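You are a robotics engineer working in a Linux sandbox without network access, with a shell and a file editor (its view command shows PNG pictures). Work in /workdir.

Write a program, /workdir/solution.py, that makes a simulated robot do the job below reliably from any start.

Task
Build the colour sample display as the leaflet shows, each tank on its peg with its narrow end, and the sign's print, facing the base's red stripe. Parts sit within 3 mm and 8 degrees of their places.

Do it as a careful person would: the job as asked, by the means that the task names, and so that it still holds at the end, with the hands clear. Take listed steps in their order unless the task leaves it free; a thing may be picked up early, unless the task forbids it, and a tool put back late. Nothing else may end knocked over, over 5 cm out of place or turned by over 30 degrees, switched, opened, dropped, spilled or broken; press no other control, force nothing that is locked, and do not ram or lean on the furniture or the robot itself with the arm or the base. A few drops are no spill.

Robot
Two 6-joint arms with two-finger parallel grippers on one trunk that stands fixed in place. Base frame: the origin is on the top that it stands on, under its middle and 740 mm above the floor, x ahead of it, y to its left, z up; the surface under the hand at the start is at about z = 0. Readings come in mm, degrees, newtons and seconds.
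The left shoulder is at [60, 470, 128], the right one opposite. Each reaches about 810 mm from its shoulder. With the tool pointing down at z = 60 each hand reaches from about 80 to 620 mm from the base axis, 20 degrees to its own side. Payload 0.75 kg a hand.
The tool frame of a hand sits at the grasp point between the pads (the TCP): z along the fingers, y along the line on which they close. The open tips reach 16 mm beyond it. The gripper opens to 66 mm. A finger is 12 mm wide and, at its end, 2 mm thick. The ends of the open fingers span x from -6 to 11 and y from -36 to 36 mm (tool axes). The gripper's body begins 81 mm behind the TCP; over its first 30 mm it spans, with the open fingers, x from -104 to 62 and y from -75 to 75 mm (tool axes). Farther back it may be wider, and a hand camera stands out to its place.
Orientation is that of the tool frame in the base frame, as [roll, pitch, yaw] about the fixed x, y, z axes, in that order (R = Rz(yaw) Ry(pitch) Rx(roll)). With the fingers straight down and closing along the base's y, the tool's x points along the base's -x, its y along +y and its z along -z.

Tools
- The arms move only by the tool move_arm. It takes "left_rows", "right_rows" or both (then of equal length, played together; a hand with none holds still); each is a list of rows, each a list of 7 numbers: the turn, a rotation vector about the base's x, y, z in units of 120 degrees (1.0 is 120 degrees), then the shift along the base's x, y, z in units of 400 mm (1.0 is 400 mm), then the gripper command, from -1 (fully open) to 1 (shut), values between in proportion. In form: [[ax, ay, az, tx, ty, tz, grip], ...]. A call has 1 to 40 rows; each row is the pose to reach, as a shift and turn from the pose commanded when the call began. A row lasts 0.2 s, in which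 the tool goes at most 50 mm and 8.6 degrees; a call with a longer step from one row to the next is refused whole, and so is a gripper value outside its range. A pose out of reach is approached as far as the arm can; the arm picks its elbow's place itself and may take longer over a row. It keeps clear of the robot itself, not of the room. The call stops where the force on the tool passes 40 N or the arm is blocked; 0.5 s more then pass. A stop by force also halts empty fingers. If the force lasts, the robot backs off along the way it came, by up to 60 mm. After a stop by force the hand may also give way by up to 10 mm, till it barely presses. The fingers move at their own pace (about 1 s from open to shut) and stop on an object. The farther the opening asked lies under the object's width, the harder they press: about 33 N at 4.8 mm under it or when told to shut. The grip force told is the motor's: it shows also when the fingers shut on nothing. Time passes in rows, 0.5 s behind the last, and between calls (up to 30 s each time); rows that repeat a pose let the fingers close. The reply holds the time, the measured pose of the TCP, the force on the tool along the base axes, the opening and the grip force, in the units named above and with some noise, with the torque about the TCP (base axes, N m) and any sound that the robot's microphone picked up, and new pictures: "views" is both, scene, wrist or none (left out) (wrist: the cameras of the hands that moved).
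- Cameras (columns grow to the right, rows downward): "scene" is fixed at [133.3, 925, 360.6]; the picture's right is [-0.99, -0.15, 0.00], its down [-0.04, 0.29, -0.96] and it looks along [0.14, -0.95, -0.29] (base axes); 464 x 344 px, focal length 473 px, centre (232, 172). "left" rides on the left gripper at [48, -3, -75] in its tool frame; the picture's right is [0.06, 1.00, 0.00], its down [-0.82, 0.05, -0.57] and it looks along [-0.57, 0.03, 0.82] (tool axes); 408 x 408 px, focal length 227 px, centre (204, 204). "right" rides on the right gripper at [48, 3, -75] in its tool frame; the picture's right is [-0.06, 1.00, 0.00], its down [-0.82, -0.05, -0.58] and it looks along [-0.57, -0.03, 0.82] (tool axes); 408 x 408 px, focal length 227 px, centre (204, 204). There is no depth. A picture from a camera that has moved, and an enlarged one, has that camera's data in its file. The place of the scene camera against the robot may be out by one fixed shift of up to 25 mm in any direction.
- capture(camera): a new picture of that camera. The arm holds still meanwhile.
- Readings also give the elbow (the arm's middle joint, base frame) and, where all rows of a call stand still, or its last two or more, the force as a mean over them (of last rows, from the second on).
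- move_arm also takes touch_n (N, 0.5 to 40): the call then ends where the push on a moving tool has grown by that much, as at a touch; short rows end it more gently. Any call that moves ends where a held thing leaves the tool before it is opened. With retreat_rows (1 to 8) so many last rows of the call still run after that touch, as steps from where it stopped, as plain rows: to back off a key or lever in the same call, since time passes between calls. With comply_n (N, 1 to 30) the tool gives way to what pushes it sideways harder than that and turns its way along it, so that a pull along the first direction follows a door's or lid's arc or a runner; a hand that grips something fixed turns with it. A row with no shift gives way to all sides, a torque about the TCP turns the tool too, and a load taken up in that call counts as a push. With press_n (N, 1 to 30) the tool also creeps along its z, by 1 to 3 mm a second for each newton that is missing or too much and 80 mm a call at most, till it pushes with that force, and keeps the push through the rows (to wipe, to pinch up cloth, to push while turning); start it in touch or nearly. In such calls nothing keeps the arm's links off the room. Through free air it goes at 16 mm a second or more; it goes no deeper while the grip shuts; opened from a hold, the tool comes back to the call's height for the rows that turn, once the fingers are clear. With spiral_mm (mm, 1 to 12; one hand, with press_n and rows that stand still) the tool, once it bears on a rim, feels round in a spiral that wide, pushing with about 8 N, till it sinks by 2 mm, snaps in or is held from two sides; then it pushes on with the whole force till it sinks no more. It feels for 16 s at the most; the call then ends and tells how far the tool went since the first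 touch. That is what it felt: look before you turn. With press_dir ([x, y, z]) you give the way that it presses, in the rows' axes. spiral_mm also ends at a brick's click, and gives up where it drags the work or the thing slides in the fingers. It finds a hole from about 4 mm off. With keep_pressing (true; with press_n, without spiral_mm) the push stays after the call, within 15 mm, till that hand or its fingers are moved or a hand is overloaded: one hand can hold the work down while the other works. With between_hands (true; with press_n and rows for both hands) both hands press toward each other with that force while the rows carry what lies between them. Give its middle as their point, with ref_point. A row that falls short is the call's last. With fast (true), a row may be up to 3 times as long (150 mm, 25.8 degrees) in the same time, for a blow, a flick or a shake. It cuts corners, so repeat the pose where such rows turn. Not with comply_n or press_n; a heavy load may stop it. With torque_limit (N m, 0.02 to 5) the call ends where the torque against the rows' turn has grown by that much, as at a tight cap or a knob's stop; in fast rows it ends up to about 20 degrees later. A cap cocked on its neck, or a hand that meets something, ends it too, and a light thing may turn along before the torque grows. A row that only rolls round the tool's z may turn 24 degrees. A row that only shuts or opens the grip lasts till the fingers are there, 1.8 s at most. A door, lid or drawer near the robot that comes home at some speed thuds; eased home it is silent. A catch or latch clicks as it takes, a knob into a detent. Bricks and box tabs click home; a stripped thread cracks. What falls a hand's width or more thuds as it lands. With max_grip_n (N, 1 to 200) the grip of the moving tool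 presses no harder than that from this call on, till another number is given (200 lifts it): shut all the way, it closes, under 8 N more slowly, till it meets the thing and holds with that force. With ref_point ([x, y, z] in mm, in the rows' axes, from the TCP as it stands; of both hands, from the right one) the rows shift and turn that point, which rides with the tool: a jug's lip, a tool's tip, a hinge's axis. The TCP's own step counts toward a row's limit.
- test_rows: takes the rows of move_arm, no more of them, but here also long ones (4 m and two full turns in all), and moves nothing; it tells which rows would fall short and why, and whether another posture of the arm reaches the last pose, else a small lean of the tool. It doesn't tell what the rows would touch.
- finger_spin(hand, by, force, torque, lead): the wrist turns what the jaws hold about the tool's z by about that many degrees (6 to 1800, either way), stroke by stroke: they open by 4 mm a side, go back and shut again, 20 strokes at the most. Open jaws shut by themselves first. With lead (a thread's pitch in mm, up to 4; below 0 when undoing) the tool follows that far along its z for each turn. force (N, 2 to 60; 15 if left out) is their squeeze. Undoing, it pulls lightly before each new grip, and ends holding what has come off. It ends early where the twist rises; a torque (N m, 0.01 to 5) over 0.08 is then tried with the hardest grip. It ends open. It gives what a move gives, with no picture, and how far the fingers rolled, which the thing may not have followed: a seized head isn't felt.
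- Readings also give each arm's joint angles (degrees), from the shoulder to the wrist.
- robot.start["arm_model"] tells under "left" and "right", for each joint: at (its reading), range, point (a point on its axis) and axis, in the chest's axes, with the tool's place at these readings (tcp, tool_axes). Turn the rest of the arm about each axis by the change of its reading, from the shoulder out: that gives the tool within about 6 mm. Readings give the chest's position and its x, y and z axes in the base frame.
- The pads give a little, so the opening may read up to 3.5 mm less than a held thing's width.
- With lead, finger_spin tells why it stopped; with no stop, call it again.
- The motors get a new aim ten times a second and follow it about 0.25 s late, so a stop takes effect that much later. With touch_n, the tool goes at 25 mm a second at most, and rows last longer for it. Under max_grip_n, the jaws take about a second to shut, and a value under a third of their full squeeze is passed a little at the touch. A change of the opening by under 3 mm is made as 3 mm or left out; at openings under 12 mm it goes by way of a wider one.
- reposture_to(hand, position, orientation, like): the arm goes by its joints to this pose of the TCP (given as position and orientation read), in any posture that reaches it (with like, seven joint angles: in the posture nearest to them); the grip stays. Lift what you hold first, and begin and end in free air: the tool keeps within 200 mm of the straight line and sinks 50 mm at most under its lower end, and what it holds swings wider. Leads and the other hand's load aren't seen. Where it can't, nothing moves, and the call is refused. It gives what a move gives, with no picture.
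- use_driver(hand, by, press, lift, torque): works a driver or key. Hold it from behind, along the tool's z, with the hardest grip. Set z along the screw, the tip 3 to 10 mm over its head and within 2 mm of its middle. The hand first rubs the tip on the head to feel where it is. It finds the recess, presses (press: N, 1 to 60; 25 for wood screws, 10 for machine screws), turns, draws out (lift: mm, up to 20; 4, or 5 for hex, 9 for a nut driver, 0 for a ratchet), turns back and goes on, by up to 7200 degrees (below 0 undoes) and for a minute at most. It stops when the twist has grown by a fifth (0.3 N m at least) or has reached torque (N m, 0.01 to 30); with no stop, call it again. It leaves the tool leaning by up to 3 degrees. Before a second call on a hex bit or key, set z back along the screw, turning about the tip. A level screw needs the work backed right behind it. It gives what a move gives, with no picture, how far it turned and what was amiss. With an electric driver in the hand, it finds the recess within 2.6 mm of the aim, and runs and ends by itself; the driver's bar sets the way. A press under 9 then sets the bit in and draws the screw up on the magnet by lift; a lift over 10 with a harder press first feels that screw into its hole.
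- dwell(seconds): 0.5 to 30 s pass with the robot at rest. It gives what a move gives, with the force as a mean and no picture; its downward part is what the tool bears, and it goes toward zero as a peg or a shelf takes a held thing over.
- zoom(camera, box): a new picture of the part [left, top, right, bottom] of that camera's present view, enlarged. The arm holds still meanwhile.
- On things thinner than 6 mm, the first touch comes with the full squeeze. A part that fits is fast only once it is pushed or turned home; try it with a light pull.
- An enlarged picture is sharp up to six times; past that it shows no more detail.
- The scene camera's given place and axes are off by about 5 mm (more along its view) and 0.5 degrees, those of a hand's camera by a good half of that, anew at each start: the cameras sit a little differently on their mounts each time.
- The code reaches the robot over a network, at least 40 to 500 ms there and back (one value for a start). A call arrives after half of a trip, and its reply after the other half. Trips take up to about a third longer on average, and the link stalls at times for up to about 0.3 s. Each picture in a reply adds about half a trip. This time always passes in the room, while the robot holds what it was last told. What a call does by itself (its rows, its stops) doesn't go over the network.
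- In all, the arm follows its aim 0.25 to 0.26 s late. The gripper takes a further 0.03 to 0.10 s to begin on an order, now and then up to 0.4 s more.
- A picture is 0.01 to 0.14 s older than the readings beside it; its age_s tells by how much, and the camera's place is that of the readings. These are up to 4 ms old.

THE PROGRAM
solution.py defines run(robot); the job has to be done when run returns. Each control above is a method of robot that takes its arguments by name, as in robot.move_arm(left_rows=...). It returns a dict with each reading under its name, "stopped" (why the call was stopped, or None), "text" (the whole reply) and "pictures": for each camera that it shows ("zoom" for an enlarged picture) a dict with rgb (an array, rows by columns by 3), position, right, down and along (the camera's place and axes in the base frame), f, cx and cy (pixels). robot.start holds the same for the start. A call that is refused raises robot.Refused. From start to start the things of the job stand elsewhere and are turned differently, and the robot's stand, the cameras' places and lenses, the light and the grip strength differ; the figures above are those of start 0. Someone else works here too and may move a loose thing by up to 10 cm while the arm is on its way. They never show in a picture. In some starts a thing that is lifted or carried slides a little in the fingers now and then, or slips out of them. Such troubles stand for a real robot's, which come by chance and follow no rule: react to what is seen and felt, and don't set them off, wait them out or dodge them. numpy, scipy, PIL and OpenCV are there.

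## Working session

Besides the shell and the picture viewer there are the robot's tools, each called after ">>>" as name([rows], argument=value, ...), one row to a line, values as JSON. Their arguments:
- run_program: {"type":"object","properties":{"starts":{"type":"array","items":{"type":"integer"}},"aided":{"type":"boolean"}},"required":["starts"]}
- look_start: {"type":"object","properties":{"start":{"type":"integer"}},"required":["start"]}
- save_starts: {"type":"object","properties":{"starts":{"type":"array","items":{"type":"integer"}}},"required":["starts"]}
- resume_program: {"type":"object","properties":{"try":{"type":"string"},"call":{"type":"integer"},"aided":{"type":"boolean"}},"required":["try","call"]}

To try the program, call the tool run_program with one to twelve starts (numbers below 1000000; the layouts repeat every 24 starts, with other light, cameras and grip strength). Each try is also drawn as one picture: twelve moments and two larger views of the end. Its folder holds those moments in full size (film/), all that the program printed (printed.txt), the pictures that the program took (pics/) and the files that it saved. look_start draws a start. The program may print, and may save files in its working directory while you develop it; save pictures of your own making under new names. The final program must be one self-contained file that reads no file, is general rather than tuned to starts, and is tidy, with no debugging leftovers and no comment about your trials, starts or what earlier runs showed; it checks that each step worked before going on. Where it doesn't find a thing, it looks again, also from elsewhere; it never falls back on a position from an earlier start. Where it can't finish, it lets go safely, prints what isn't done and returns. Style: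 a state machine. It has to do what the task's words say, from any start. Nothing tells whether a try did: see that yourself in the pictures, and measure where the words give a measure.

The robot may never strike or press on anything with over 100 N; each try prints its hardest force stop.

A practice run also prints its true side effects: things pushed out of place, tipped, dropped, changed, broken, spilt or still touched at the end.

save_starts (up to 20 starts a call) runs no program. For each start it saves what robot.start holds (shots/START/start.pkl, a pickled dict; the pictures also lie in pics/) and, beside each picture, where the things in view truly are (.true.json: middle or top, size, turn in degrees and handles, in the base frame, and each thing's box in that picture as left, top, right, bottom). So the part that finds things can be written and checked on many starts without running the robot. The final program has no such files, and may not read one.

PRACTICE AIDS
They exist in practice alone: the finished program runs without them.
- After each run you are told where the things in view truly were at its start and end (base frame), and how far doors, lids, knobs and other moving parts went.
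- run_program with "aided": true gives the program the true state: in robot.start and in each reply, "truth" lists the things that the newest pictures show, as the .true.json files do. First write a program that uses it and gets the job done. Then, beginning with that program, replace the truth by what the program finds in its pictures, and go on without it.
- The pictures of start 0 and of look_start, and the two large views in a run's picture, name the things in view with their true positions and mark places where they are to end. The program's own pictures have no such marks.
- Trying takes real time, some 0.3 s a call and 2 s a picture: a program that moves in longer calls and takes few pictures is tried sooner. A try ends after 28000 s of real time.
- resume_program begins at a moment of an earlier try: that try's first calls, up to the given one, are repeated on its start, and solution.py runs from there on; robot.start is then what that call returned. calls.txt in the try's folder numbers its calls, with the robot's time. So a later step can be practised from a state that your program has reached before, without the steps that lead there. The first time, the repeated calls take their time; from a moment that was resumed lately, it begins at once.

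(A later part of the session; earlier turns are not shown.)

```bash
cd /workdir; cat src/k_hands.py
```

```text
# ----------------------------------------------------------------------------------------------
# Handling: picking a part up, passing it on, and seating it. A step that doesn't work raises a Setback.
# ----------------------------------------------------------------------------------------------
PAD_KEYS = PAD + np.outer((-12, 12), X)
SKEW_IN_FINGERS = {PANEL: (0.6, 0.5), SIGN: (0.5, 0.5), SHELF: (2.5, 0.5), TANK: (2, 3)}
SEATING_TRIES = 7


def squared(hold, grasp):
    """The grasp as flat pads allow it: the hold's own, slid and turned in their plane only."""
    slide = pose(-PAD) @ inv(hold.grasp) @ grasp @ pose(PAD)
    turn = ry(np.degrees(np.arctan2(slide[0, 2], slide[2, 2])))
    return hold.grasp @ pose(PAD + slide[:3, 3] * (1, 0, 1), turn) @ pose(-PAD)


def expect_slide(part, turn=0.0, shift=0.0):
    """Sets the held part square between the pads, and returns how it may have slid there, with some more play."""
    arm, (roll, yaw) = part.holder, SKEW_IN_FINGERS[part.shape]
    arm.grasp = squared(arm.hold, arm.grasp)
    return play(part.body[1], np.array([roll, 5, yaw]) + turn, np.array([3.5, 0.6, 3.5]) + shift, arm.tool @ pose(PAD))


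def find_in_hand(part, view, spread):
    """Whether the view shows the held part within the spread. If so, the grasp on it is brought up to date."""
    fit = locate_widely([view], *part.body, spread)
    if fit.quality > 0.48:
        part.holder.grasp = inv(fit.T) @ part.holder.tool
    return fit.quality > 0.48


class Hands:
    def __init__(self, cell, scout, planner):
        self.cell, self.scout, self.planner, self.gauge = cell, scout, planner, Gauge(cell)

    def reach(self, arm, tool):
        """Travels to a pose from which close work begins, and to which the hand goes back after it."""
        if not self.cell.travel(arm, arm.joints_for(tool)):
            raise Setback('no free way')
        arm.way_out = tool

    def withdraw(self, arm):
        way_out, arm.way_out = arm.way_out, None
        if way_out is not None:
            arm.go(way_out, 0.5)

    def close_on(self, part, T, hold, tool, up):
        """Brings the open fingers in along -up to the tool pose and shuts them on the part at T."""
        arm = hold.arm
        arm.go(shifted(tool, 9 * up), 0.5)
        if arm.settle(tool, PAD_KEYS, up, 1.4) > 4.5:
            raise Setback('the fingers did not get round the part')
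        arm.set_opening(0)
        if not arm.grips(hold.width):
            raise Setback('the fingers did not shut on the part')
        arm.part, arm.hold, arm.grasp, part.holder = part, hold, squared(hold, inv(T) @ arm.tool), arm

    def let_go(self, arm):
        arm.relax()
        part, arm.part = arm.part, None
        if part.holder is arm:
            part.T, part.holder = part.body[1], None
        arm.set_opening(opening_for(arm.hold.width))

    def check_grip(self, arm):
        if not arm.grips(arm.hold.width):
            raise Setback('the part has left the fingers')

    def check_room(self, part, T, hold):
        if not self.planner.suits(part, T, hold):
            raise Setback('the part has shifted too far for this hold')

    def pick(self, part, hold):
        arm, fallen = hold.arm, self.scout.wary and part.shape is SHELF
        arm.set_opening(opening_for(hold.width))
        for _ in range(3):
            planned, tool = part.T, off_the_table(part.T @ hold.grasp, hold.width)
            self.reach(arm, shifted(tool, HOVER * way_in(tool)))
            view = self.cell.look(arm, round_about(part, 12))
            if not self.scout.recognise(part, view, [planned], lambda T: 0.6 * part.kind.spread(T), fallen):
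                raise Setback('the part is not where it was')
            if norm(difference(part.T @ hold.grasp, planned @ hold.grasp)) < 10:
                break
            self.check_room(part, part.T, hold)
        tool = off_the_table(part.T @ hold.grasp, hold.width)
        arm.way_out = shifted(tool, HOVER * way_in(tool))
        self.close_on(part, part.T, hold, tool, way_in(tool))
        part.source, arm.way_out = part.T, shifted(tool, HOVER * Z)
        arm.go(shifted(tool, 20 * Z), 0.3)
        self.withdraw(arm)
        self.check_grip(arm)

    def hand_over(self, part, meeting, take):
        """The taker first looks from aside, since on its way in it sees a flat part only edge-on."""
        giver, taker = part.holder, take.arm
        self.reach(giver, meeting @ giver.grasp)
        giver.way_out = None
        view = self.scout.look_closely(taker, part)
        known = view is not None and find_in_hand(part, view, expect_slide(part, 0.5, 1.5))
        taker.set_opening(opening_for(take.width))
        self.check_grip(giver)
        self.reach(taker, part.body[1] @ take.grasp @ pose(-HOVER * Z))
        spread = play(part.body[1], 0.8, 2) if known else expect_slide(part, 0.5, 1.5)
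        if not find_in_hand(part, self.cell.look(taker, round_about(part, 12)), spread):
            raise Setback('the part does not show in the other hand')
        tool = part.body[1] @ take.grasp
        spheres = placed(tool[None], hand_spheres(opening_for(take.width)))
        if gaps(spheres, giver.bodies())[0] < 4 or taker.room(tool) < 1:
            raise Setback('the part has slid too far for this hold')
        taker.way_out = tool @ pose(-HOVER * Z)
        self.close_on(part, tool @ inv(take.grasp), take, tool, -tool[:3, 2])
        taker.way_out, giver.way_out = None, giver.tool @ pose(-HOVER * Z)
        self.let_go(giver)
        self.withdraw(giver)
        self.check_grip(taker)

    def set_down(self, part, spot):
        arm = part.holder
        self.reach(arm, shifted(spot @ arm.grasp, HOVER * Z))
        self.check_grip(arm)
        find_in_hand(part, self.cell.look(arm, round_about(part, 10)), expect_slide(part))
        arm.grasp = squared(arm.hold, arm.grasp)
        self.check_room(part, spot, present_hold(arm))
        tool = off_the_table(spot @ arm.grasp, arm.hold.width)
        arm.go(shifted(tool, 10 * Z), 0.4)
        arm.press(shifted(tool, -2 * Z), PAD_KEYS)
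        self.let_go(arm)
        part.T = spot
        self.withdraw(arm)

    def seat(self, part, place):
        """Puts the part in, gauging it against the display on the way, and lets go once it is home."""
        def tool_at(height, aside=0):
            return shifted(seen.place @ arm.grasp, cell.base.T[:3, :3] @ (fitting.approach(height) + aside))

        def gauged():
            self.check_grip(arm)
            views, spread = self.gauge.look(part, arms), expect_slide(part)
            gauging = self.gauge.gauge(part, cell.base.T @ spot, views, spread)
            if gauging.fit.quality < 0.45 or gauging.fit.found < 15:
                raise BadHold('the part does not show in the hand')
            arm.grasp = inv(gauging.T) @ arm.tool
            return gauging

        def post_observer():
            stages = [arm.joints_for(shifted(place @ arm.grasp, height * Z)) for height in (HOVER, 0)]
            if len(arms) == 1 and self.gauge.post_observer(arm.other, part, place, stages):
                arms.append(arm.other)

        cell, arm, fitting = self.cell, part.holder, FITTINGS[part.shape]
        arms, spot, depth = [arm], inv(cell.base.T) @ place, fitting.depth
        self.reach(arm, shifted(place @ arm.grasp, cell.base.T[:3, :3] @ fitting.approach(HOVER)))
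        if part.shape is not TANK:
            post_observer()
        seen = gauged()
        for attempt in range(SEATING_TRIES):
            self.check_room(part, place, present_hold(arm))
            arm.way_out = tool_at(HOVER)
            arm.go(tool_at(depth + 14), 0.5)
            if attempt == 1:
                post_observer()
            seen, aside = gauged(), (attempt > 1) * cell.rng.normal(0, 0.9, 3) * (part.shape is not SIGN, 1, 0)
            keys = apply(inv(arm.grasp), fitting.keys)
            arm.settle(tool_at(depth + 2.5, aside), keys, Z, 0.9)
            arm.press(tool_at(0 if depth < 15 else depth - 8, aside), keys)
            seen = gauged()
            for _ in range(4):
                if seen.home() or seen.height > depth - 3.5 or seen.aside > 8:
                    break
                keys = apply(inv(arm.grasp), fitting.keys)
                if part.shape is SIGN and seen.height < 8:
                    arm.settle(seen.slid_home(0.8) @ arm.grasp, keys, Z, 0.6, touching=True)
                else:
                    arm.press(tool_at(6 * (part.shape is SIGN)), keys)
                seen = gauged()
            if seen.home():
                break
            arm.go(shifted(arm.tool, (depth + 2 - min(seen.lowest, depth - 3)) * Z), 0.3)
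        else:
            raise BadHold('the part does not go in')
        self.let_go(arm)
        self.withdraw(arm)
        if not self.gauge.confirm(part, arms):
            raise Setback('the part is not home')
```

```bash
cd /workdir; cat src/l_builder.py
```

```text
# ----------------------------------------------------------------------------------------------
# The job, as a state machine: each state is a method that returns the next one
# ----------------------------------------------------------------------------------------------
SURVEY_VIEWS, SIGHTINGS, MAX_SETBACKS = 6, 8, 12


class Builder:
    def __init__(self, robot):
        self.cell = Cell(robot)
        self.scout = Scout(self.cell)
        self.planner = Planner(self.cell, self.scout)
        self.hands = Hands(self.cell, self.scout, self.planner)
        self.part = self.plan = None
        self.setbacks, self.abandoned = collections.Counter(), {}

    def run(self):
        state = self.survey
        while state is not None:
            try:
                state = state()
            except Setback as setback:
                state = self.recover(setback)

    # Getting ready
    def survey(self):
        for arm in self.cell.arms:
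            self.scout.survey(arm, SURVEY_VIEWS)
        return self.calibrate

    def calibrate(self):
        cell, scout = self.cell, self.scout
        calibration = scout.first_sighting()
        if calibration is None or not all(scout.calibrate(arm, calibration, SIGHTINGS) for arm in cell.arms[::-1]):
            raise Setback('the base was not seen well enough')
        cell.base.T = calibration.base()
        for view in scout.views:
            view.follow_calibration()
        return self.take_stock

    def take_stock(self):
        cell, scout = self.cell, self.scout
        scout.measure_walls()
        cell.leaflet.T = scout.identify(cell.leaflet, scout.views)
        self.find_rack()
        for part in cell.shelves + sorted(cell.tanks, key=lambda tank: tank.colour in SHADES):
            part.T = scout.identify(part, scout.views)
        return self.choose_part

    def find_rack(self):
        if not self.scout.find_rack():
            raise Setback('the rack was not found')
        return self.find_part

    # One part after the other, in the leaflet's order
    def choose_part(self):
        cell = self.cell
        frame_stands = not any(part in self.abandoned for part in cell.panels + cell.shelves)
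        self.plan = None
        self.part = next((part for part in cell.parts if not part.seated and part not in self.abandoned), None)
        return self.find_part if self.part is not None and frame_stands else self.finish

    def find_part(self):
        part, cell = self.part, self.cell
        if part in cell.racked and self.setbacks[part] < 4:
            if part.T is None or not self.scout.inspect(part)[0]:
                raise RackMoved('it is not in the rack')
        elif not self.scout.find(part):
            self.setbacks[part] += MAX_SETBACKS // 3
            raise Setback('it was not found')
        found, place = part.T, cell.base.T @ part.place
        if norm(found[:3, 3] - place[:3, 3]) < 5:
            if self.hands.gauge.confirm(part, [self.scout.looked_last]):
                return self.choose_part
            part.T = found
        return self.make_plan

    def find_display(self):
        base, stood = self.cell.base, self.cell.base.T
        self.cell.move_display(on_table(base.T) if self.scout.find(base) else stood)
        return self.find_part if self.part.holder is None else self.make_plan

    def make_plan(self):
        self.plan = self.planner.plan(self.part)
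        if self.plan is None:
            self.setbacks[self.part] += 1
            raise Setback('there is no way to take it to its place')
        if self.part.holder is None:
            return self.pick
        return self.hand_over if self.plan.taker else self.seat if self.plan.rest is None else self.relay

    def pick(self):
        self.hands.pick(self.part, self.plan.hold)
        return self.make_plan

    def hand_over(self):
        self.hands.hand_over(self.part, self.plan.goal, self.plan.taker)
        return self.make_plan

    def relay(self):
        self.hands.set_down(self.part, self.plan.goal)
        self.part.T = self.plan.rest
        self.setbacks[self.part] += 1
        if self.setbacks[self.part] > MAX_SETBACKS:
            raise Setback('it does not come to lie so that it can be fitted')
        return self.find_part

    def seat(self):
        self.hands.seat(self.part, self.plan.goal)
        return self.choose_part

    # When a step fails
    def recover(self, setback):
        """Frees the hands from their close work, and picks the state in which to go on."""
        part = self.part
        self.setbacks[part] += MAX_SETBACKS // 3 if isinstance(setback, Bump) else 1
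        self.scout.wary = True
        if self.plan is not None:
            self.planner.failed.append((part, self.plan.hold))
            self.plan = None
        for arm in self.cell.arms:
            try:
                if arm.part is not None and not arm.grips(arm.hold.width):
                    self.hands.let_go(arm)
                    if part.holder is None:
                        part.near, part.T = part.T, self.cell.landing(part)
                elif arm.part is None and arm.grip == 1:
                    arm.set_opening(opening_for(arm.opening + 5))
                self.hands.withdraw(arm)
            except Setback:
                self.setbacks[part] += 1
        if self.setbacks[part] > MAX_SETBACKS:
            self.abandoned[part] = str(setback)
            return self.finish if part is None else self.put_aside
        if part is None:
            return self.survey if self.cell.base.T is None else self.take_stock
        if isinstance(setback, DisplayMoved):
            return self.find_display
        if isinstance(setback, RackMoved):
            return self.find_rack
        if isinstance(setback, BadHold) and part.holder is not None and part.shape in (TANK, SHELF):
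            return self.put_aside
        return self.find_part if part.holder is None else self.make_plan

    def put_aside(self):
        """Puts a part that can't be placed as it is held back where it came from, or on the table."""
        part = self.part
        if part.holder is not None and self.setbacks[part] < 2 * MAX_SETBACKS:
            spot = self.planner.resting_place(part)
            if spot is not None:
                self.hands.set_down(part, spot)
        return self.choose_part if part.holder is None else self.finish if part in self.abandoned else self.make_plan

    def finish(self):
        for arm in self.cell.arms:
            try:
                self.cell.travel(arm, PARKED)
            except Setback as setback:
                print(f'The {arm.name} arm was not parked: {setback}.')
            if arm.part is not None:
                print(f'The {arm.name} hand keeps hold of the {arm.part.name}, as there is no safe spot to leave it.')
        for part in self.cell.parts:
            if not part.seated:
                print(f'Not done: {part.name}, {self.abandoned.get(part, "as an earlier step is not done")}.')


def run(robot):
    Builder(robot).run()
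```

```bash
cd /workdir; cat src/j_gauge.py; cat src/b_shapes.py
```

```text
# ----------------------------------------------------------------------------------------------
# Gauging a part against the display. Turns and shifts are given as (degrees, mm).
# ----------------------------------------------------------------------------------------------
PLAY = {BASE: (0, 0), PANEL: ((0.15, 1, 0.5), (0.5, 0.5, 0.2)), SHELF: ((0.5, 0.1, 0.25), (0.6, 0.6, 0.2))}
DRIFT, CAMERA_PLAY = ((0.02, 0.02, 0.2), (0.7, 0.7, 0.05)), (0.2, 1.0)
SIGN_ENDS = [grid((x - 40, x + 40), (-20, 20), (-30, 72)) for x in SLOTS]


class Gauging:
    """The part's fit and its place as one camera sees them, and how far the part's key points are from theirs.

    Tabs and pegs centre a part that is down on them, and the frame sways with the hand. Only the sign can be down
    and yet adrift along its slots. It may be let go a little high, as it then drops home in them.
    """

    def __init__(self, part, fit, place):
        keys = FITTINGS[part.shape].keys
        offsets = apply(inv(place) @ fit.T, keys) - keys
        self.fit, self.T, self.place = fit, fit.T, place
        self.lowest, self.height = np.sort(offsets[:, 2])
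        self.aside, self.turn = np.linalg.norm(offsets[:, :2], axis=1).max(), norm(difference(fit.T, place)[:3])
        self.adrift = abs(offsets[0, 0]) * (part.shape is SIGN)
        self.highest = 4.3 if part.shape is SIGN and part.holder is not None else 2.8

    def home(self, allowance=0.0):
        return max(self.height - self.highest, self.adrift - 1.2) < allowance and self.aside < 7 and self.turn < 7

    def slid_home(self, height):
        """The part's pose once it is moved, in the plane of its slots only, to that height over its place."""
        x = difference(inv(self.place) @ self.T, np.eye(4))
        return self.place @ nudge(pose(height * Z), x * (1, 0, 1, 0, 1, 0))


class Gauge:
    def __init__(self, cell):
        self.cell = cell

    def frame(self, part):
        """The base, panels and shelves that stand round the part: the things, and their bodies."""
        cell = self.cell
        things = [thing for thing in cell.panels + cell.shelves if thing.seated and thing is not part]
        slots = [x for x in SLOTS if all(thing.place[0, 3] != x for thing in things)]
        return [cell.base] + things, [(base_shape(slots), cell.base.T)] + [thing.body for thing in things]

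    def post_observer(self, arm, part, place, worker):
        """Takes a free arm to where its camera best shows the part at its place. False if there is no such spot."""
        def worth(camera):
            way = unit(camera.eye - keys.mean(0))
            errors = [pose_error(camera, shape, T, others + [(part.shape, above)] + frame, keys, across)
                      for shape, T in [(part.shape, above)] + bearers]
            beside_own = norm(np.cross(way, unit(own_eye - keys.mean(0)))) if part.shape is TANK else 1
            return np.clip(2 * way[2], 0.05, 1) ** 3 * beside_own / (0.3 + norm(errors)) ** 2

        cell, fitting = self.cell, FITTINGS[part.shape]
        things, frame = self.frame(part)
        above, others = shifted(place, (fitting.depth + 10) * Z), cell.bodies(part, *things)
        own_eye = arm.other.camera_at(worker[-1])[:3, 3]
        keys, across = apply(above, fitting.keys), np.diag(fitting.weights) @ place[:3, :3].T
        bearers = [frame[k] for k in set(nearest_bodies(apply(place, fitting.keys), frame))]
        arm.set_opening(MAX_OPENING)
        qs = cell.viewpoints(arm, keys.mean(0)[None], (230, 430), 120)
        for q in worker if len(qs) else []:
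            qs = qs[gaps(arm.spheres(qs, MAX_OPENING), arm.other.bodies(q), 60.0) > 2 * MARGIN]
        return cell.go_to_best(arm, qs[:60], worth)

    def look(self, part, arms):
        """These arms' views of the part and of what stands round it, and free hands' close-ups of a sign's ends."""
        cell, (shape, T) = self.cell, part.body
        nearby = np.vstack([apply(P, body.skin) for body, P in self.frame(part)[1]])
        nearby = nearby[np.linalg.norm(nearby - apply(T, shape.middle), axis=1) < (110 if shape is TANK else 220)]
        views = [cell.look(arm, np.vstack([round_about(part, 8), nearby])) for arm in arms]
        ends = [apply(T, end) for end in SIGN_ENDS if shape is SIGN]
        return views + [cell.look(view.arm, end) for view in views for end in ends
                        if view.arm.part is None and view.sees(end).mean() > 0.4]

    def gauge(self, part, place, views, spread):
        """Fits the part and the display together, and follows the display if it has shifted a little.

        What may be off: the part by its spread, the display, each piece of it, and each camera. A part that is held
        goes with the first view's camera.
        """
        def pieces(part_pose):
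            return [(view, *body, [(shape, part_pose), *frame[:k], *frame[k + 1:], *others], drift + plays[k] - camera)
                    for view, camera in shots for k, body in enumerate(frame)]

        cell, (shape, T), arms = self.cell, part.body, list(dict.fromkeys(view.arm for view in views))
        (things, frame), base, centre = self.frame(part), cell.base.T, T[:3, 3]
        others, origin = cell.bodies(part, *things), pose(centre)
        spreads = [spread, play(origin, *DRIFT, base),
                   *(play(origin, *PLAY[thing.shape], thing.T) for thing in things),
                   *(play(origin, *CAMERA_PLAY, view.T) for view in views[:len(arms)])]
        (own, drift), plays, cameras = np.split(np.eye(len(spreads)), [2, 2 + len(things)])
        carrier = drift if part.holder is None else cameras[0]
        shots = [(view, cameras[arms.index(view.arm)]) for view in views]

        x, whole = np.zeros((len(spreads), 6)), Group([(body, inv(base) @ P) for body, P in frame])
        for arm, camera in zip(arms, cameras):
            fit = locate([view for view in views if view.arm is arm], whole, base, play(base, 0.3, 1.8, origin),
                         [(shape, T)] + others, 0.7)
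            if fit.quality < 0.4 and fit.score < -30:
                raise DisplayMoved('the display is not where it was')
            x -= np.outer(camera, difference(fit.T @ inv(base) @ origin, origin))
        x = relate(pieces(T), spreads, x, centre, (3, 2))[0]

        carried = motion(carrier @ x, centre) @ T
        fit = locate_widely([view.moved(motion(camera @ x, centre)) for view, camera in shots],
                            shape, carried, spread, frame + others)
        x[0] = difference(fit.T, carried)
        spreads[0] = spread * max(0.5, np.sqrt(x[0] @ information_of(spread) @ x[0]) / 2)
        sightings = [(view, shape, T, frame + others, own + carrier - camera) for view, camera in shots]
        x, covariance, agreements = relate(sightings + pieces(fit.T), spreads, x, centre, (3, 2, 2))

        keys = apply(place, FITTINGS[shape].keys)
        ends = np.array([apply(motion((drift + plays[k] - cameras[0]) @ x, centre), key)
                         for key, k in zip(keys, nearest_bodies(keys, frame))])
        yaw = np.cross(unit(keys[1] - keys[0]), unit(ends[1] - ends[0]))[2] / RAD
        cell.move_display(motion(drift @ x, centre) @ base)
        fit = Fit(motion((own + carrier - cameras[0]) @ x, centre) @ T, covariance[:6, :6],
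                  np.concatenate(agreements[:len(views)]))
        return Gauging(part, fit, motion(np.r_[yaw * Z, (ends - keys).mean(0)], keys.mean(0)) @ place)

    def confirm(self, part, arms):
        """Whether these arms' cameras show a part that no hand holds at home. Its pose is brought up to date."""
        def gauged(turn, shift):
            part.T = place = self.cell.base.T @ part.place
            return self.gauge(part, place, views, play(place, turn, shift, place))

        part.T, part.seated = self.cell.base.T @ part.place, False
        views = self.look(part, arms)
        seen = gauged((1, 1, 2), (3 if part.shape is SIGN else 1.5, 1, 0.5))
        if seen.fit.quality < 0.6 or not seen.home(0.8):
            free = gauged(4, 3)
            seen = free if free.fit.quality > seen.fit.quality + 0.1 or not seen.home(0.8) else seen
        part.seated = seen.fit.quality > 0.45 and seen.home(0.8)
        part.T = self.cell.base.T @ part.place if part.seated else seen.T
        return part.seated


def nearest_bodies(points, bodies):
    return np.argmin([shape.distances(apply(inv(T), points)) for shape, T in bodies], 0)


def locate_widely(views, shape, T, spread, others=()):
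    """The shape's fit within the spread, or beyond it if the fit there is clearly better."""
    fit = locate(views, shape, T, spread, others, 0.72)
    if fit.quality < 0.7 or fit.weakest < 0.3:
        wider = locate(views, shape, T, 3 * spread, others, 0.9)
        if wider.quality + 0.1 * wider.weakest > fit.quality + 0.1 * fit.weakest + 0.08:
            return wider
    return fit


# ----------------------------------------------------------------------------------------------
# The shapes of the things. All parts stand square to the base when built: the stripe is at -y.
# ----------------------------------------------------------------------------------------------
def ring(corners):
    corners = np.asarray(corners, float)
    return list(zip(corners, np.roll(corners, -1, 0)))


def rectangle(x, y, z, half_x, half_y):
    return np.array([(x + i * half_x, y + j * half_y, z) for i, j in ((-1, -1), (1, -1), (1, 1), (-1, 1))], float)


def rounded(z, half_x, half_y, radius):
    """The straight pieces of a rectangle with rounded corners."""
    return ([((radius - half_x, s * half_y, z), (half_x - radius, s * half_y, z)) for s in (-1, 1)]
            + [((s * half_x, radius - half_y, z), (s * half_x, half_y - radius, z)) for s in (-1, 1)])


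def prism(near, far):
    return ring(near) + ring(far) + list(zip(near, far))


def stud(x, y, z, half_y, height):
    """Edges and corners of a tab or peg with a chamfered end."""
    foot, neck = rectangle(x, y, z, 3, half_y), rectangle(x, y, z + height - 2 * np.sign(height), 3, half_y)
    end = rectangle(x, y, z + height, 1.6, half_y - 1.4)
    return ring(end) + ring(neck) + list(zip(foot, neck)), np.vstack([foot, neck, end])


class Shape:
    """Straight edges to look for, and convex solids (given by their corners) that hide and block."""

    def __init__(self, edges, solids):
        self.edges, self.solids = np.array(edges, float).reshape(-1, 2, 3), solids
        self.corners = np.vstack(solids)
        self.box = grid(*zip(self.corners.min(0), self.corners.max(0)))
        self.middle = self.box.mean(0)
        hulls = [ConvexHull(solid) for solid in solids]
        faces = [np.unique(hull.equations.round(4), axis=0) for hull in hulls]
        self.planes = np.array([face[np.arange(max(map(len, faces))) % len(face)] for face in faces])
        skin = np.vstack([np.linspace(a, b, int(norm(b - a) / 9) + 2) for hull in hulls
                          for triangle in hull.points[hull.simplices] for a, b in ring(triangle)])
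        skin = np.vstack([self.corners, skin])
        self.skin = skin[np.unique(np.floor(skin / 6), axis=0, return_index=True)[1]]
        runs = self.edges[:, 1] - self.edges[:, 0]
        pieces = np.clip(np.linalg.norm(runs, axis=1) * 3, 6, 500).astype(int)
        self.owner = np.repeat(np.arange(len(runs)), pieces)
        self.first = np.cumsum(pieces) - pieces
        share = (np.arange(pieces.sum()) - self.first[self.owner] + 0.5) / pieces[self.owner]
        self.points = self.edges[self.owner, 0] + share[:, None] * runs[self.owner]
        self.steps = (runs / pieces[:, None])[self.owner]

    def edge_points(self, view, T, spacing):
        """Points along the edges, about spacing pixels apart and off the corners, with their tangents."""
        lengths = np.linalg.norm(view.project(apply(T, self.points + self.steps / 2))
                                 - view.project(apply(T, self.points - self.steps / 2)), axis=1)
        lengths = np.clip(lengths, 1e-6, 50)
        run = np.cumsum(lengths)
        run -= (run - lengths)[self.first][self.owner]
        total = np.add.reduceat(lengths, self.first)[self.owner]
        centred = (run - total / 2) / spacing
        keep = np.floor(centred) > np.floor(centred - lengths / spacing)
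        keep &= abs(run - lengths / 2 - total / 2) < total / 2 - 2.5
        return self.points[keep], unit(self.steps[keep])

    def distances(self, points):
        """No more than the distance of each point from the shape; negative inside."""
        heights = points @ self.planes[:, :, :3].reshape(-1, 3).T + self.planes[:, :, 3].ravel()
        return heights.reshape((len(points),) + self.planes.shape[:2]).max(2).min(1)


class Tank(Shape):
    """A smooth egg with a flat bottom. Its edges are its silhouette, and its filler cap or bottom and socket."""

    def __init__(self):
        angle = (np.arange(64) + 0.5) * np.pi / 32
        c, s = np.cos(angle), np.sin(angle)
        wide = c > 0
        x = 14.75 * np.sign(s) * abs(s) ** np.where(wide, 0.8, 0.93)
        y = np.where(wide, 17.5, -34.5) * abs(c) ** np.where(wide, 0.8, 1.25)
        rings = [np.c_[0.96 * x, 0.977 * (8.5 + y), 0 * x]]
        for rise in (0, 0.25, 0.45, 0.65, 0.85, 1.05, 1.25, 1.42):
            k = np.cos(rise)
            rings.append(np.c_[x * k ** 0.64, 11.3 - 2.8 * k + y * k ** np.where(wide, 0.74, 0.63),
                               np.full(64, 6.65 + 19.6 * np.sin(rise))])
        self.surface = np.vstack(rings)
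        self.top = [np.c_[4.15 * c, 9.8 + 4.15 * s, np.full(64, 27)][::2]]
        self.bottom = [rings[0], rectangle(0, 0, 0, 3.4, 8.4)]
        super().__init__([], [np.array(rings)[[0, 2, 5, 7]][:, [0, 7, 16, 25, 31, 38, 47, 56]].reshape(-1, 3)])

    def edge_points(self, view, T, spacing):
        points, tangents = [], []
        facing = unit(view.eye - T[:3, 3]) @ T[:3, 2]
        for cloud in [self.surface] + (self.top if facing > 0.4 else self.bottom if facing < -0.25 else []):
            uv = np.clip(view.project(apply(T, cloud)), -2000, 2000)
            a = cv2.convexHull(uv.astype(np.float32), returnPoints=False)[:, 0]
            b = np.roll(a, -1)
            lengths = np.linalg.norm(uv[b] - uv[a], axis=1) + 1e-9
            ends = np.cumsum(lengths)
            marks = np.arange(0, ends[-1], spacing)
            i = np.searchsorted(ends, marks)
            points.append(cloud[b[i]] + ((ends[i] - marks) / lengths[i])[:, None] * (cloud[a[i]] - cloud[b[i]]))
            tangents.append(unit(cloud[b[i]] - cloud[a[i]]))
        return np.vstack(points), np.vstack(tangents)


class Group(Shape):
    """Several bodies, given as (shape, pose), taken as one."""

    def __init__(self, members):
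        self.members = members
        super().__init__([], [apply(T, solid) for shape, T in members for solid in shape.solids])

    def edge_points(self, view, T, spacing):
        pieces = [(P, *shape.edge_points(view, T @ P, spacing)) for shape, P in self.members]
        return (np.vstack([apply(P, points) for P, points, _ in pieces]),
                np.vstack([tangents @ P[:3, :3].T for P, _, tangents in pieces]))


def base_shape(open_slots):
    edges = rounded(0, 140, 88, 6) + rounded(-20, 140, 88, 6) + ring(rectangle(0, -78.6, 0.5, 128.7, 5.7))
    for x in open_slots:
        edges += ring(rectangle(x, 8, 0, 3.6, 40.6))
    return Shape(edges, [grid((-140, 140), (-88, 88), (-20, 0))])


def panel_shape():
    profile = np.array([(0, 39, 0), (0, 73, 0), (0, 73, 104), (0, 64, 104), (0, 63.1, 102.5), (0, 63.1, 76),
                        (0, 58.9, 76), (0, 58.9, 102.5), (0, 58, 104), (0, 49, 104), (0, 49, 68), (0, -13, 68),
                        (0, -13, 30), (0, -73, 30), (0, -73, 0), (0, -41, 0)])
    edges = [(a + x * X, b + x * X) for a, b in zip(profile, profile[1:]) for x in (-3, 3)]
    edges += [(corner - 3 * X, corner + 3 * X) for corner in profile]
    solids = [grid((-3, 3), ys, (0, top)) for ys, top in
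              (((-73, 73), 30), ((-13, 73), 68), ((49, 73), 76), ((49, 58.9), 104), ((63.1, 73), 104))]
    for tab in ((-45, 30, 9, 8), (19, 68, 9, 8), (-1, 0, 40, -13)):
        more, solid = stud(0, *tab)
        edges, solids = edges + more, solids + [solid]
    return Shape(edges, solids)


def shelf_shape():
    edges, solids = rounded(0, 127, 28, 3) + rounded(-6, 127, 28, 3), [grid((-127, 127), (-28, 28), (-6, 0))]
    for x in (-114, 114):
        edges += ring(rectangle(x, 0, 0, 3.6, 9.6))
    for x in PEGS:
        more, solid = stud(x, 0, 0, 8, 8.4)
        edges, solids = edges + more + ring(solid[:4]), solids + [solid]
    return Shape(edges, solids)


def sign_shape():
    bar = [(-105, -1.7, 29.6), (105, -1.7, 29.6), (105, -1.7, 34), (-105, -1.7, 34)]
    return Shape(prism(rectangle(0, 0, 0, 125, 1.5), rectangle(0, 0, 72, 125, 1.5)) + ring(bar),
                 [grid((-125, 125), (-1.5, 1.5), (0, 72))])


def leaflet_shape():
    sheet = np.array([(-210, 0, 3), (210, 0, 3), (210, 183, 264), (-210, 183, 264)])
    return Shape(ring(sheet), [np.vstack([sheet, sheet + (0, 3, -2), rectangle(0, 190, 0, 210, 3)])])


def solid_shape(*solids):
    return Shape([], list(solids))


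# The leaflet's rows of tanks, from left to right for someone who faces the stripe.
UPPER_ROW, LOWER_ROW = ('blue', 'purple', 'black', 'white'), ('red', 'orange', 'yellow', 'green')
PEGS, SLOTS = (-81, -27, 27, 81), (-114, 114)
BASE, PANEL, SHELF, SIGN, TANK = base_shape(SLOTS), panel_shape(), shelf_shape(), sign_shape(), Tank()
LEAFLET = leaflet_shape()
RACK = Shape(ring(rectangle(0, 0, 0, 62, 137)), [grid((-62, 62), (-137, 137), (-18, 0))])
BASE_TOP, RACK_TOP = 20.0, 18.0
IN_RACK = pose((0, 9, 0)), pose((-45, 9, 0)), pose((45, 0, -14), rz(90))

# The room: the corners of the table at their farthest, and what stands on it besides the job.
TABLE = np.array([(-60, -700), (800, 520)])
OCTAGON = np.array([(np.cos(angle), np.sin(angle), 0) for angle in (np.arange(8) + 0.5) * np.pi / 4])
FIXTURES = solid_shape(grid((-150, 55), (-55, 55), (0, 800)),
                       *(np.vstack([radius * OCTAGON + (60, y, z) for z in (0, top)])
                         for y in (-470, 470) for radius, top in ((112, 22), (66, 100))))

# The hand, in tool axes. A finger's y counts from its gripping face.
PAD, TIP = np.array([4.0, 0, 11]), 15.5
FINGER = np.array([(x, y, z) for z, xs, ys in ((TIP, (-1.5, 9.5), (0, 2)), (0, (-7.5, 12.5), (0, 8)),
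                                               (-20, (-16, 17.5), (1.5, 18)), (-40, (-23, 25), (3, 26)),
                                               (-55, (-28, 30.5), (4, 28.5)), (-75, (-21, 21), (4, 28.5)))
                   for x in xs for y in ys])
HAND_BOXES = (((-20, 20), (-78, 78), (-107, -75)), ((20, 60), (-12, 12), (-92, -71)),
              ((-118, -36), (-25, 25), (-145, -95)), ((-38, 32), (-32, 32), (-235, -107)))
FOREARM_BOX, UPPER_ARM_BOX = ((-35, 35), (-38, 38), (0, 300)), ((-30, 85), (-45, 45), (-128, 330))


def fingers_at(opening, corners=FINGER):
    return [(corners + opening / 2 * Y) * (1, side, 1) for side in (-1, 1)]


def packed(box):
    """Spheres (x, y, z, radius) that fill a box."""
    radius = 0.6 * min(high - low for low, high in box)
    axes = [np.linspace(low + 0.7 * radius, high - 0.7 * radius, int((high - low) / radius - 0.4) + 1)
            if high - low > 2 * radius else [(low + high) / 2] for low, high in box]
    return grid(*axes, [radius])


FINGER_SKIN = np.vstack([np.linspace(FINGER[k], FINGER[k + 4], 4, endpoint=False) for k in range(20)])
HAND_SPHERES = np.vstack([packed(box) for box in HAND_BOXES])
HAND_BODY = solid_shape(*(grid(*box) for box in HAND_BOXES))
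ONE_FINGER = solid_shape(FINGER)
LINKS = [(solid_shape(grid(*box)), packed(box)) for box in (UPPER_ARM_BOX, FOREARM_BOX)]
ELBOW_SPHERES = LINKS[0][1][LINKS[0][1][:, 2] > 150]

# The robot keeps these spheres on a hand out of a drum (radius, top) round its arm's foot.
GUARD_SPHERES, GUARD_DRUM = np.array([(5, -31, 2, 21), (5, 31, 2, 21), (0, -37, -57, 44), (0, 37, -57, 44)]), (103, 81)
```

```bash
cd /workdir; cat src/d_arm.py
```

```text
# ----------------------------------------------------------------------------------------------
# The arms: kinematics, calibration, and moving soft joints precisely
# ----------------------------------------------------------------------------------------------
UPPER_ARM, FOREARM, HAND = np.array([59.55, 0, 300]), 300.0, 199.8
LOW, HIGH = np.array([-60, -42, 21, -100, 14, -171]), np.array([115, 72, 164, 100, 122, 171])
PARKED = np.array([14.0, -22, 100, 0, 102, 0])
SAG = np.array([0, 0.16, 0.10, 0.6, 0.2, 0.1])  # degrees that each joint gives under 1 N m
TRAIL = np.array([0.31, 0.6, 0.45, 0.15, 0.16, 0.4])  # by which it stops short of its aim
FRICTION = np.array([0.25, 0.58, 0.33, 0.05, 0.08, 0.18])  # by which its aim has to lead before it stirs
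MOST_SLACK, MOST_TURN = np.array([0.5, 2.0, 0.9, 0.6, 0.4, 0.4]), 0.7  # limits on the lead while the hand touches
TOUCH_FORCE, PRESS_FORCE = 2.0, 7.0
ERROR_SPREAD = np.r_[[0.35] * 3, [2.5] * 3, 1.2, 0.6, 0.6, 3.5, 2, 2, 0.06, 0.2, 0.3, 0.3, [3.5] * 3]
UNCALIBRATED_SLOP, MAX_OPENING, WRIST_AHEAD = 25.0, 66.0, 85.0
ROW_SHIFT, ROW_TURN, MAX_ROWS = 38.0, 8.0, 40


class Setback(Exception):
    """A step could not be made or did not work."""


class Bump(Setback):
    """The arm has met something."""


class DisplayMoved(Setback):
    """The display does not show where it stood."""


class RackMoved(Setback):
    """A part does not show where it stood in the rack."""


class BadHold(Setback):
    """The part can't be fitted as it is held."""


def camera_pose(picture):
    u, _, vt = np.linalg.svd(np.array([picture['right'], picture['down'], picture['along']], float).T)
    return pose(picture['position'], u @ vt)


def line(A, B, step=12.0):
    """Poses from A (left out) to B along a straight line."""
    x = difference(B, A)
    count = int(max(norm(x[3:]) / step, norm(x[:3]) / 5)) + 1
    return np.array([nudge(A, x * (k + 1) / count) for k in range(count)])


class Arm:
    """One arm. Joint vectors q are as the motors read them; poses are true ones, after calibration."""

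    def __init__(self, robot, name):
        self.robot, self.name = robot, name
        self.side = 1 if name == 'right' else -1
        self.shoulder = np.array(robot.start['arm_model'][name]['point'][1]) + robot.start['chest position']
        self.errors, self.slop = np.zeros(len(ERROR_SPREAD)), UNCALIBRATED_SLOP
        self.read(robot.start)
        picture = robot.start['pictures'][name]
        self.nominal_mount = inv(self.forward(self.q)) @ camera_pose(picture)
        self.f, self.pixels = picture['f'], len(picture['rgb'])
        self.aim, self.grip, self.bumps = self.resting_aim(self.q), -1.0, []
        self.other = self.wood = self.part = self.hold = self.grasp = self.way_out = None

    # Kinematics. These take one pose or joint vector, or an array of them.
    def frames(self, q):
        """The frames of the upper arm, the forearm and the tool."""
        q = np.asarray(q).T
        upper = pose(self.shoulder, rz(self.side * q[0]) @ ry(q[1]))
        fore = upper @ pose(UPPER_ARM, ry(q[2]))
        wrist = fore @ pose(FOREARM * Z, rz(self.side * q[3]) @ ry(q[4]) @ rz(self.side * q[5]))
        return upper, fore, wrist @ pose(HAND * Z)

    def forward(self, q):
        return self.frames(q)[2]

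    def inverse(self, T):
        x, y, z = (T[..., :3, 3] - HAND * T[..., :3, 2] - self.shoulder).T
        upper, bend = norm(UPPER_ARM), np.arctan2(UPPER_ARM[0], UPPER_ARM[2])
        cosine = (x ** 2 + y ** 2 + z ** 2 - upper ** 2 - FOREARM ** 2) / (2 * upper * FOREARM)
        elbow, waist = np.arccos(np.clip(cosine, -1, 1)), np.arctan2(y, x)
        lift = np.arctan2(np.hypot(x, y), z) - np.arctan2(FOREARM * np.sin(elbow), upper + FOREARM * np.cos(elbow))
        M = ry(-(lift + elbow) / RAD) @ rz(-waist / RAD) @ T[..., :3, :3]
        return np.degrees([self.side * waist, lift - bend, elbow + bend,
                           self.side * np.arctan2(M[..., 1, 2], M[..., 0, 2]), np.arccos(np.clip(M[..., 2, 2], -1, 1)),
                           self.side * np.arctan2(M[..., 2, 1], -M[..., 2, 0])]).T

    def loads(self, q):
        """Roughly the torque of the arm's own weight on each joint, in N m."""
        upper, fore, tool = self.frames(q)
        elbow, wrist = fore[..., :3, 3], tool[..., :3, 3] - HAND * tool[..., :3, 2]
        outward = np.cross(upper[..., :3, 1], Z)
        twist = 0.9 * np.cross(Z, tool[..., :3, :3] @ [-10, 0, 100])
        about_elbow = (1.35 * (wrist - elbow) * outward + twist * upper[..., :3, 1]).sum(-1)
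        about_shoulder = about_elbow + 2.28 * ((elbow - self.shoulder) * outward).sum(-1)
        axes = self.side * fore[..., :3, 2], unit(np.cross(fore[..., :3, 2], tool[..., :3, 2]))
        return 9.81e-3 * np.array([0 * about_elbow, about_shoulder, about_elbow,
                                   *((twist * axis).sum(-1) for axis in axes), 0 * about_elbow]).T

    def resting_aim(self, q):
        return q - SAG * self.loads(q)

    def true_joints(self, q, errors=None):
        """The errors: the camera's mount (6), the joints' offsets (6), their flex under load (4), a shift (3)."""
        errors = self.errors if errors is None else errors
        return q + errors[6:12] + np.r_[0, errors[12:16], 0] * (self.loads(q) - [0, 8, 4, 0, 0, 0])

    def true_frames(self, q, errors=None):
        errors = self.errors if errors is None else errors
        return [pose(errors[16:]) @ T for T in self.frames(self.true_joints(q, errors))]

    def tool_at(self, q):
        return self.true_frames(q)[2]

    def camera_at(self, q, errors=None):
        errors = self.errors if errors is None else errors
        return self.true_frames(q, errors)[2] @ nudge(self.nominal_mount, errors[:6])

    def joints_for(self, T):
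        q = self.inverse(pose(-self.errors[16:]) @ T)
        return 2 * q - self.true_joints(q)

    def room(self, T):
        """How many degrees the tightest joint has to spare at this pose; negative if out of reach."""
        q = self.inverse(pose(-self.errors[16:]) @ T) - self.errors[6:12]
        return np.minimum(q - LOW, HIGH - q).min(-1)

    @property
    def tool(self):
        return self.tool_at(self.q)

    @property
    def mount(self):
        return nudge(self.nominal_mount, self.errors[:6])

    def box_round(self, points):
        """The square of the camera's picture that holds the points, or None if that is nearly all of it."""
        local = apply(inv(self.camera_at(self.q)), points)
        uv = np.clip(local[:, :2] / np.maximum(local[:, 2:], 1) * self.f + self.pixels / 2, 0, self.pixels)
        half = int(max(np.ptp(uv, axis=0).max() / 2 + 8, self.pixels / 12))
        u, v = np.clip((uv.min(0) + uv.max(0)) / 2, half, self.pixels - half).astype(int).tolist()
        return [u - half, v - half, u + half, v + half] if half < 0.45 * self.pixels else None

    # The room that the arm takes up
    def bodies(self, q=None, opening=None):
        """Its links as (shape, pose), the fingers first."""
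        *links, tool = self.true_frames(self.q if q is None else q)
        return hand_bodies(tool, self.opening if opening is None else opening) + [
            (shape, T) for (shape, _), T in zip(LINKS, links)]

    def covers(self, q, opening, other_q, other_opening):
        """The solids of the robot that may be in this arm's picture."""
        bodies = self.bodies(q, opening)
        return [apply(T, solid) for shape, T in bodies[:2] + bodies[3:] + self.other.bodies(other_q, other_opening)
                for solid in shape.solids]

    def spheres(self, qs, opening, load=None):
        """For each joint vector, spheres (x, y, z, radius) over the arm and the points that its hand carries."""
        upper, fore, tool = self.true_frames(qs)
        sets = [(tool, hand_spheres(opening, load) + (0, 0, 0, self.slop)), (fore, LINKS[1][1]), (upper, ELBOW_SPHERES)]
        return np.concatenate([placed(T, spheres) for T, spheres in sets], 1)

    def own_gaps(self, qs, opening, load=None):
        """For each joint vector, the room between the hand with its load and the arm's own foot and upper arm.

        The wrist also has to stay well ahead of the waist's axis, where the arm's posture would be ambiguous.
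        """
        upper, _, tool = self.frames(qs)
        ahead = ((apply(tool, [-HAND * Z])[:, 0] - self.shoulder) * np.cross(upper[:, :3, 1], Z)).sum(1)
        x, y, z, radius = (placed(tool, GUARD_SPHERES) - (*self.shoulder[:2], 0, 0)).T
        foot = np.hypot(np.maximum(np.hypot(x, y) - GUARD_DRUM[0], 0), np.maximum(z - GUARD_DRUM[1], 0)) - radius
        spheres = placed(inv(upper) @ tool, hand_spheres(opening, load))
        return np.min([foot.min(0), gaps(spheres, [(LINKS[0][0], np.eye(4))]), ahead - WRIST_AHEAD], 0)

    # Moving
    def read(self, reply):
        R = Rotation.from_euler('xyz', reply[self.name + '_orientation'], degrees=True).as_matrix()
        self.q = self.inverse(pose(reply[self.name + '_position'], R))
        self.opening, self.force = reply[self.name + '_opening'], np.array(reply[self.name + '_wrist_force'])

    def send(self, aims, **options):
        """One call through these joint aims."""
        steps = difference(self.forward(aims), self.forward(self.aim)) / ([120] * 3 + [400] * 3)
        rows = [[*map(float, step), self.grip] for step in steps]
        try:
            reply = self.robot.move_arm(**{self.name + '_rows': rows}, **options)
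        except self.robot.Refused as refusal:
            raise Setback(str(refusal))
        self.aim = aims[-1]
        trouble = reply['stopped'] or next((reply[key] for key in reply if 'out of reach' in key), None)
        for arm in (self, self.other):
            arm.read(reply)
            if trouble:
                arm.aim = arm.resting_aim(arm.q)
        if trouble:
            raise (Bump if any(word in str(trouble) for word in ('blocked', 'force')) else Setback)(trouble)

    def rows_through(self, aims, speed):
        """Aims along the same way, one row apart at this speed, easing in and out."""
        fine = np.vstack([np.linspace(a, b, int(abs(b - a).max() / 4) + 1, endpoint=False)
                          for a, b in zip(aims, aims[1:])] + [aims[-1:]])
        poses = self.forward(fine)
        steps = difference(poses[1:], poses[:-1])
        cost = np.maximum(np.linalg.norm(steps[:, :3], axis=1) / ROW_TURN,
                          np.linalg.norm(steps[:, 3:], axis=1) / (ROW_SHIFT * speed))
        run = np.r_[0, np.cumsum(cost + 1e-6)]
        ends = np.cumsum(np.r_[0.5, np.ones(int(run[-1] + 0.15)), 0.35])
        return np.array([np.interp(ends / ends[-1] * run[-1], run, joint) for joint in fine.T]).T

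    def follow(self, targets, speed=1.0):
        """Moves through joint targets in free air, allowing for sag and friction."""
        way = np.vstack([self.q, targets])
        heading = np.clip(np.diff(way, axis=0) / 0.3, -1, 1)
        rows = self.rows_through(np.vstack([self.aim, self.resting_aim(way[1:]) + TRAIL * heading]), speed)
        for first in range(0, len(rows), MAX_ROWS):
            self.send(rows[first:first + MAX_ROWS])
        rest = self.resting_aim(self.q)
        sliding = (abs(heading[-1]) == 1) & (abs(self.q - way[0]) > 1)
        self.aim = np.where(sliding, (self.aim + rest + TRAIL * heading[-1]) / 2, self.aim)
        self.aim = np.clip(self.aim, rest - 1.3 * TRAIL, rest + 1.3 * TRAIL)

    def drive(self, route):
        """Follows a route from stop to stop. If the arm meets something, it notes the posture and goes back."""
        for q in route:
            last_stop = self.q
            try:
                self.follow(q[None])
            except Bump:
                self.bumps.append(self.q)
                self.follow(last_stop[None], 0.5)
                raise

    def go(self, T, speed=1.0):
        """Moves the tool along a straight line."""
        way = line(self.tool, T)
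        if self.room(way).min() < -3:
            raise Setback('out of reach')
        self.follow(self.joints_for(way), speed)

    def creep(self, T, keys, touching=False):
        """One small step that brings the key points (tool axes) to where T has them, sparing joints a reversal."""
        def measure(P):
            points = apply(P, keys) * (1, 1, 0.5) / np.sqrt(len(keys))
            return np.r_[points.ravel(), 0.8 / RAD * P[:3, :3].ravel()]

        if touching:
            turn = difference(T, self.tool)[:3]
            T = motion(np.r_[turn * min(MOST_TURN / norm(turn) - 1, 0), 0, 0, 0], apply(T, keys).mean(0)) @ T
        now = measure(self.tool)
        J = np.array([(measure(P) - now) / 0.01 for P in self.tool_at(self.q + 0.01 * np.eye(6))]).T
        slack, free = self.aim - self.resting_aim(self.q), np.ones(6, bool)
        for _ in range(3):
            step = np.linalg.solve(J.T @ J * np.outer(free, free) + 0.1 * np.eye(6), free * (J.T @ (measure(T) - now)))
            free &= (step * slack >= 0) | (abs(step) * np.linalg.norm(J, axis=0) > 0.4)
        step = step * free * min(1, 5 / (abs(step).max() + 1e-9))
        step += np.sign(step) * np.maximum(FRICTION - slack * np.sign(step), 0)
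        if touching:
            step += np.clip(slack, -MOST_SLACK, MOST_SLACK) - slack
        self.send(self.rows_through(np.array([self.aim, self.aim + step]), 0.25))
        if not touching:
            rest = self.resting_aim(self.q)
            self.aim = np.clip(self.aim, rest - 1.5 * FRICTION, rest + 1.5 * FRICTION)

    def misses(self, T, keys, up):
        """How far the key points are aside from where T has them, as vectors, and how far above."""
        errors = apply(self.tool, keys) - apply(T, keys)
        return errors - np.outer(errors @ up, up), (errors @ up).mean()

    def settle(self, T, keys, up, tolerance, touching=False):
        """Creeps down onto T, against the direction up, or until it is borne. Returns how far off the keys end."""
        free = max(self.force @ up, 3)
        for steps_left in range(9, -1, -1):
            aside, above = self.misses(T, keys, up)
            aside = np.linalg.norm(aside, axis=1).max()
            there = aside < tolerance * (1 + 0.4 * (steps_left < 5)) and -2.5 < above < 1.5
            if there or not steps_left or self.force @ up > free + PRESS_FORCE:
                return max(aside, abs(above))
            height = max(above - max(2, 0.55 * above), 0 if aside < 1.5 * tolerance else 1.2)
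            self.creep(shifted(T, height * up), keys, touching)

    def press(self, T, keys):
        """Creeps down to T until something bears the hand, giving way to what guides it from the side."""
        first, free, stalls = self.misses(T, keys, Z)[1], np.clip(self.force[2], 3, 7), 0
        for _ in range(16):
            aside, above = self.misses(T, keys, Z)
            if above < -1.5 or stalls == 2 or self.force[2] > free + PRESS_FORCE:
                break
            inside = first - above > 5
            given = inside * aside.mean(0) / max(norm(aside.mean(0)), 1)
            self.creep(shifted(T, given + max(above - (3.5 if inside else 2.2), -2.5) * Z), keys, touching=True)
            borne = above - self.misses(T, keys, Z)[1] < 0.6 and self.force[2] > free + TOUCH_FORCE
            stalls = stalls + 1 if borne else 0

    def relax(self):
        """Takes the push off whatever the hand bears on."""
        rest = self.resting_aim(self.q)
        self.send(self.rows_through(np.array([self.aim, np.clip(self.aim, rest - FRICTION, rest + FRICTION)]), 0.25))

    def set_opening(self, opening):
        grip = float(np.clip(1 - 2 * opening / MAX_OPENING, -1, 1))
        if grip != self.grip:
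            self.grip = grip
            self.send(self.aim[None])

    def grips(self, width):
        """Whether the shut fingers have something of that width between them."""
        return self.grip == 1 and abs(self.opening + 1 - width) < min(0.47 * width, 3.5)


def hand_bodies(tool, opening):
    mirror = np.diag([1.0, -1, 1])
    return [(ONE_FINGER, tool @ pose(side * opening / 2 * Y, R)) for side, R in ((-1, mirror), (1, np.eye(3)))] + [
        (HAND_BODY, tool)]


def hand_spheres(opening, load=None):
    points = np.vstack(fingers_at(opening, FINGER_SKIN) + ([] if load is None else [load]))
    return np.vstack([HAND_SPHERES, np.c_[points, np.zeros(len(points))]])


def placed(poses, spheres):
    radii = np.broadcast_to(spheres[:, 3:], (len(poses), len(spheres), 1))
    return np.concatenate([apply(poses, spheres[:, :3]), radii], 2)


def gaps(spheres, bodies, most=30.0):
    """For each set of spheres, the least distance to the bodies, up to most."""
    flat = spheres.reshape(-1, 4)
    least = np.full(len(flat), most)
    low, high = (flat[:, :3] + side * (flat[:, 3:] + most) for side in (-1, 1))
    low, high = np.ascontiguousarray(low.T), np.ascontiguousarray(high.T)
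    for shape, T in bodies:
        box = apply(T, shape.box)
        near = np.flatnonzero(((low < box.max(0)[:, None]) & (high > box.min(0)[:, None])).all(0))
        if len(near):
            distances = shape.distances(apply(inv(T), flat[near, :3])) - flat[near, 3]
            least[near] = np.minimum(least[near], distances)
    return least.reshape(spheres.shape[:2]).min(1)


def heights(spheres):
    return (spheres[..., 2] - spheres[..., 3]).min(1)
```

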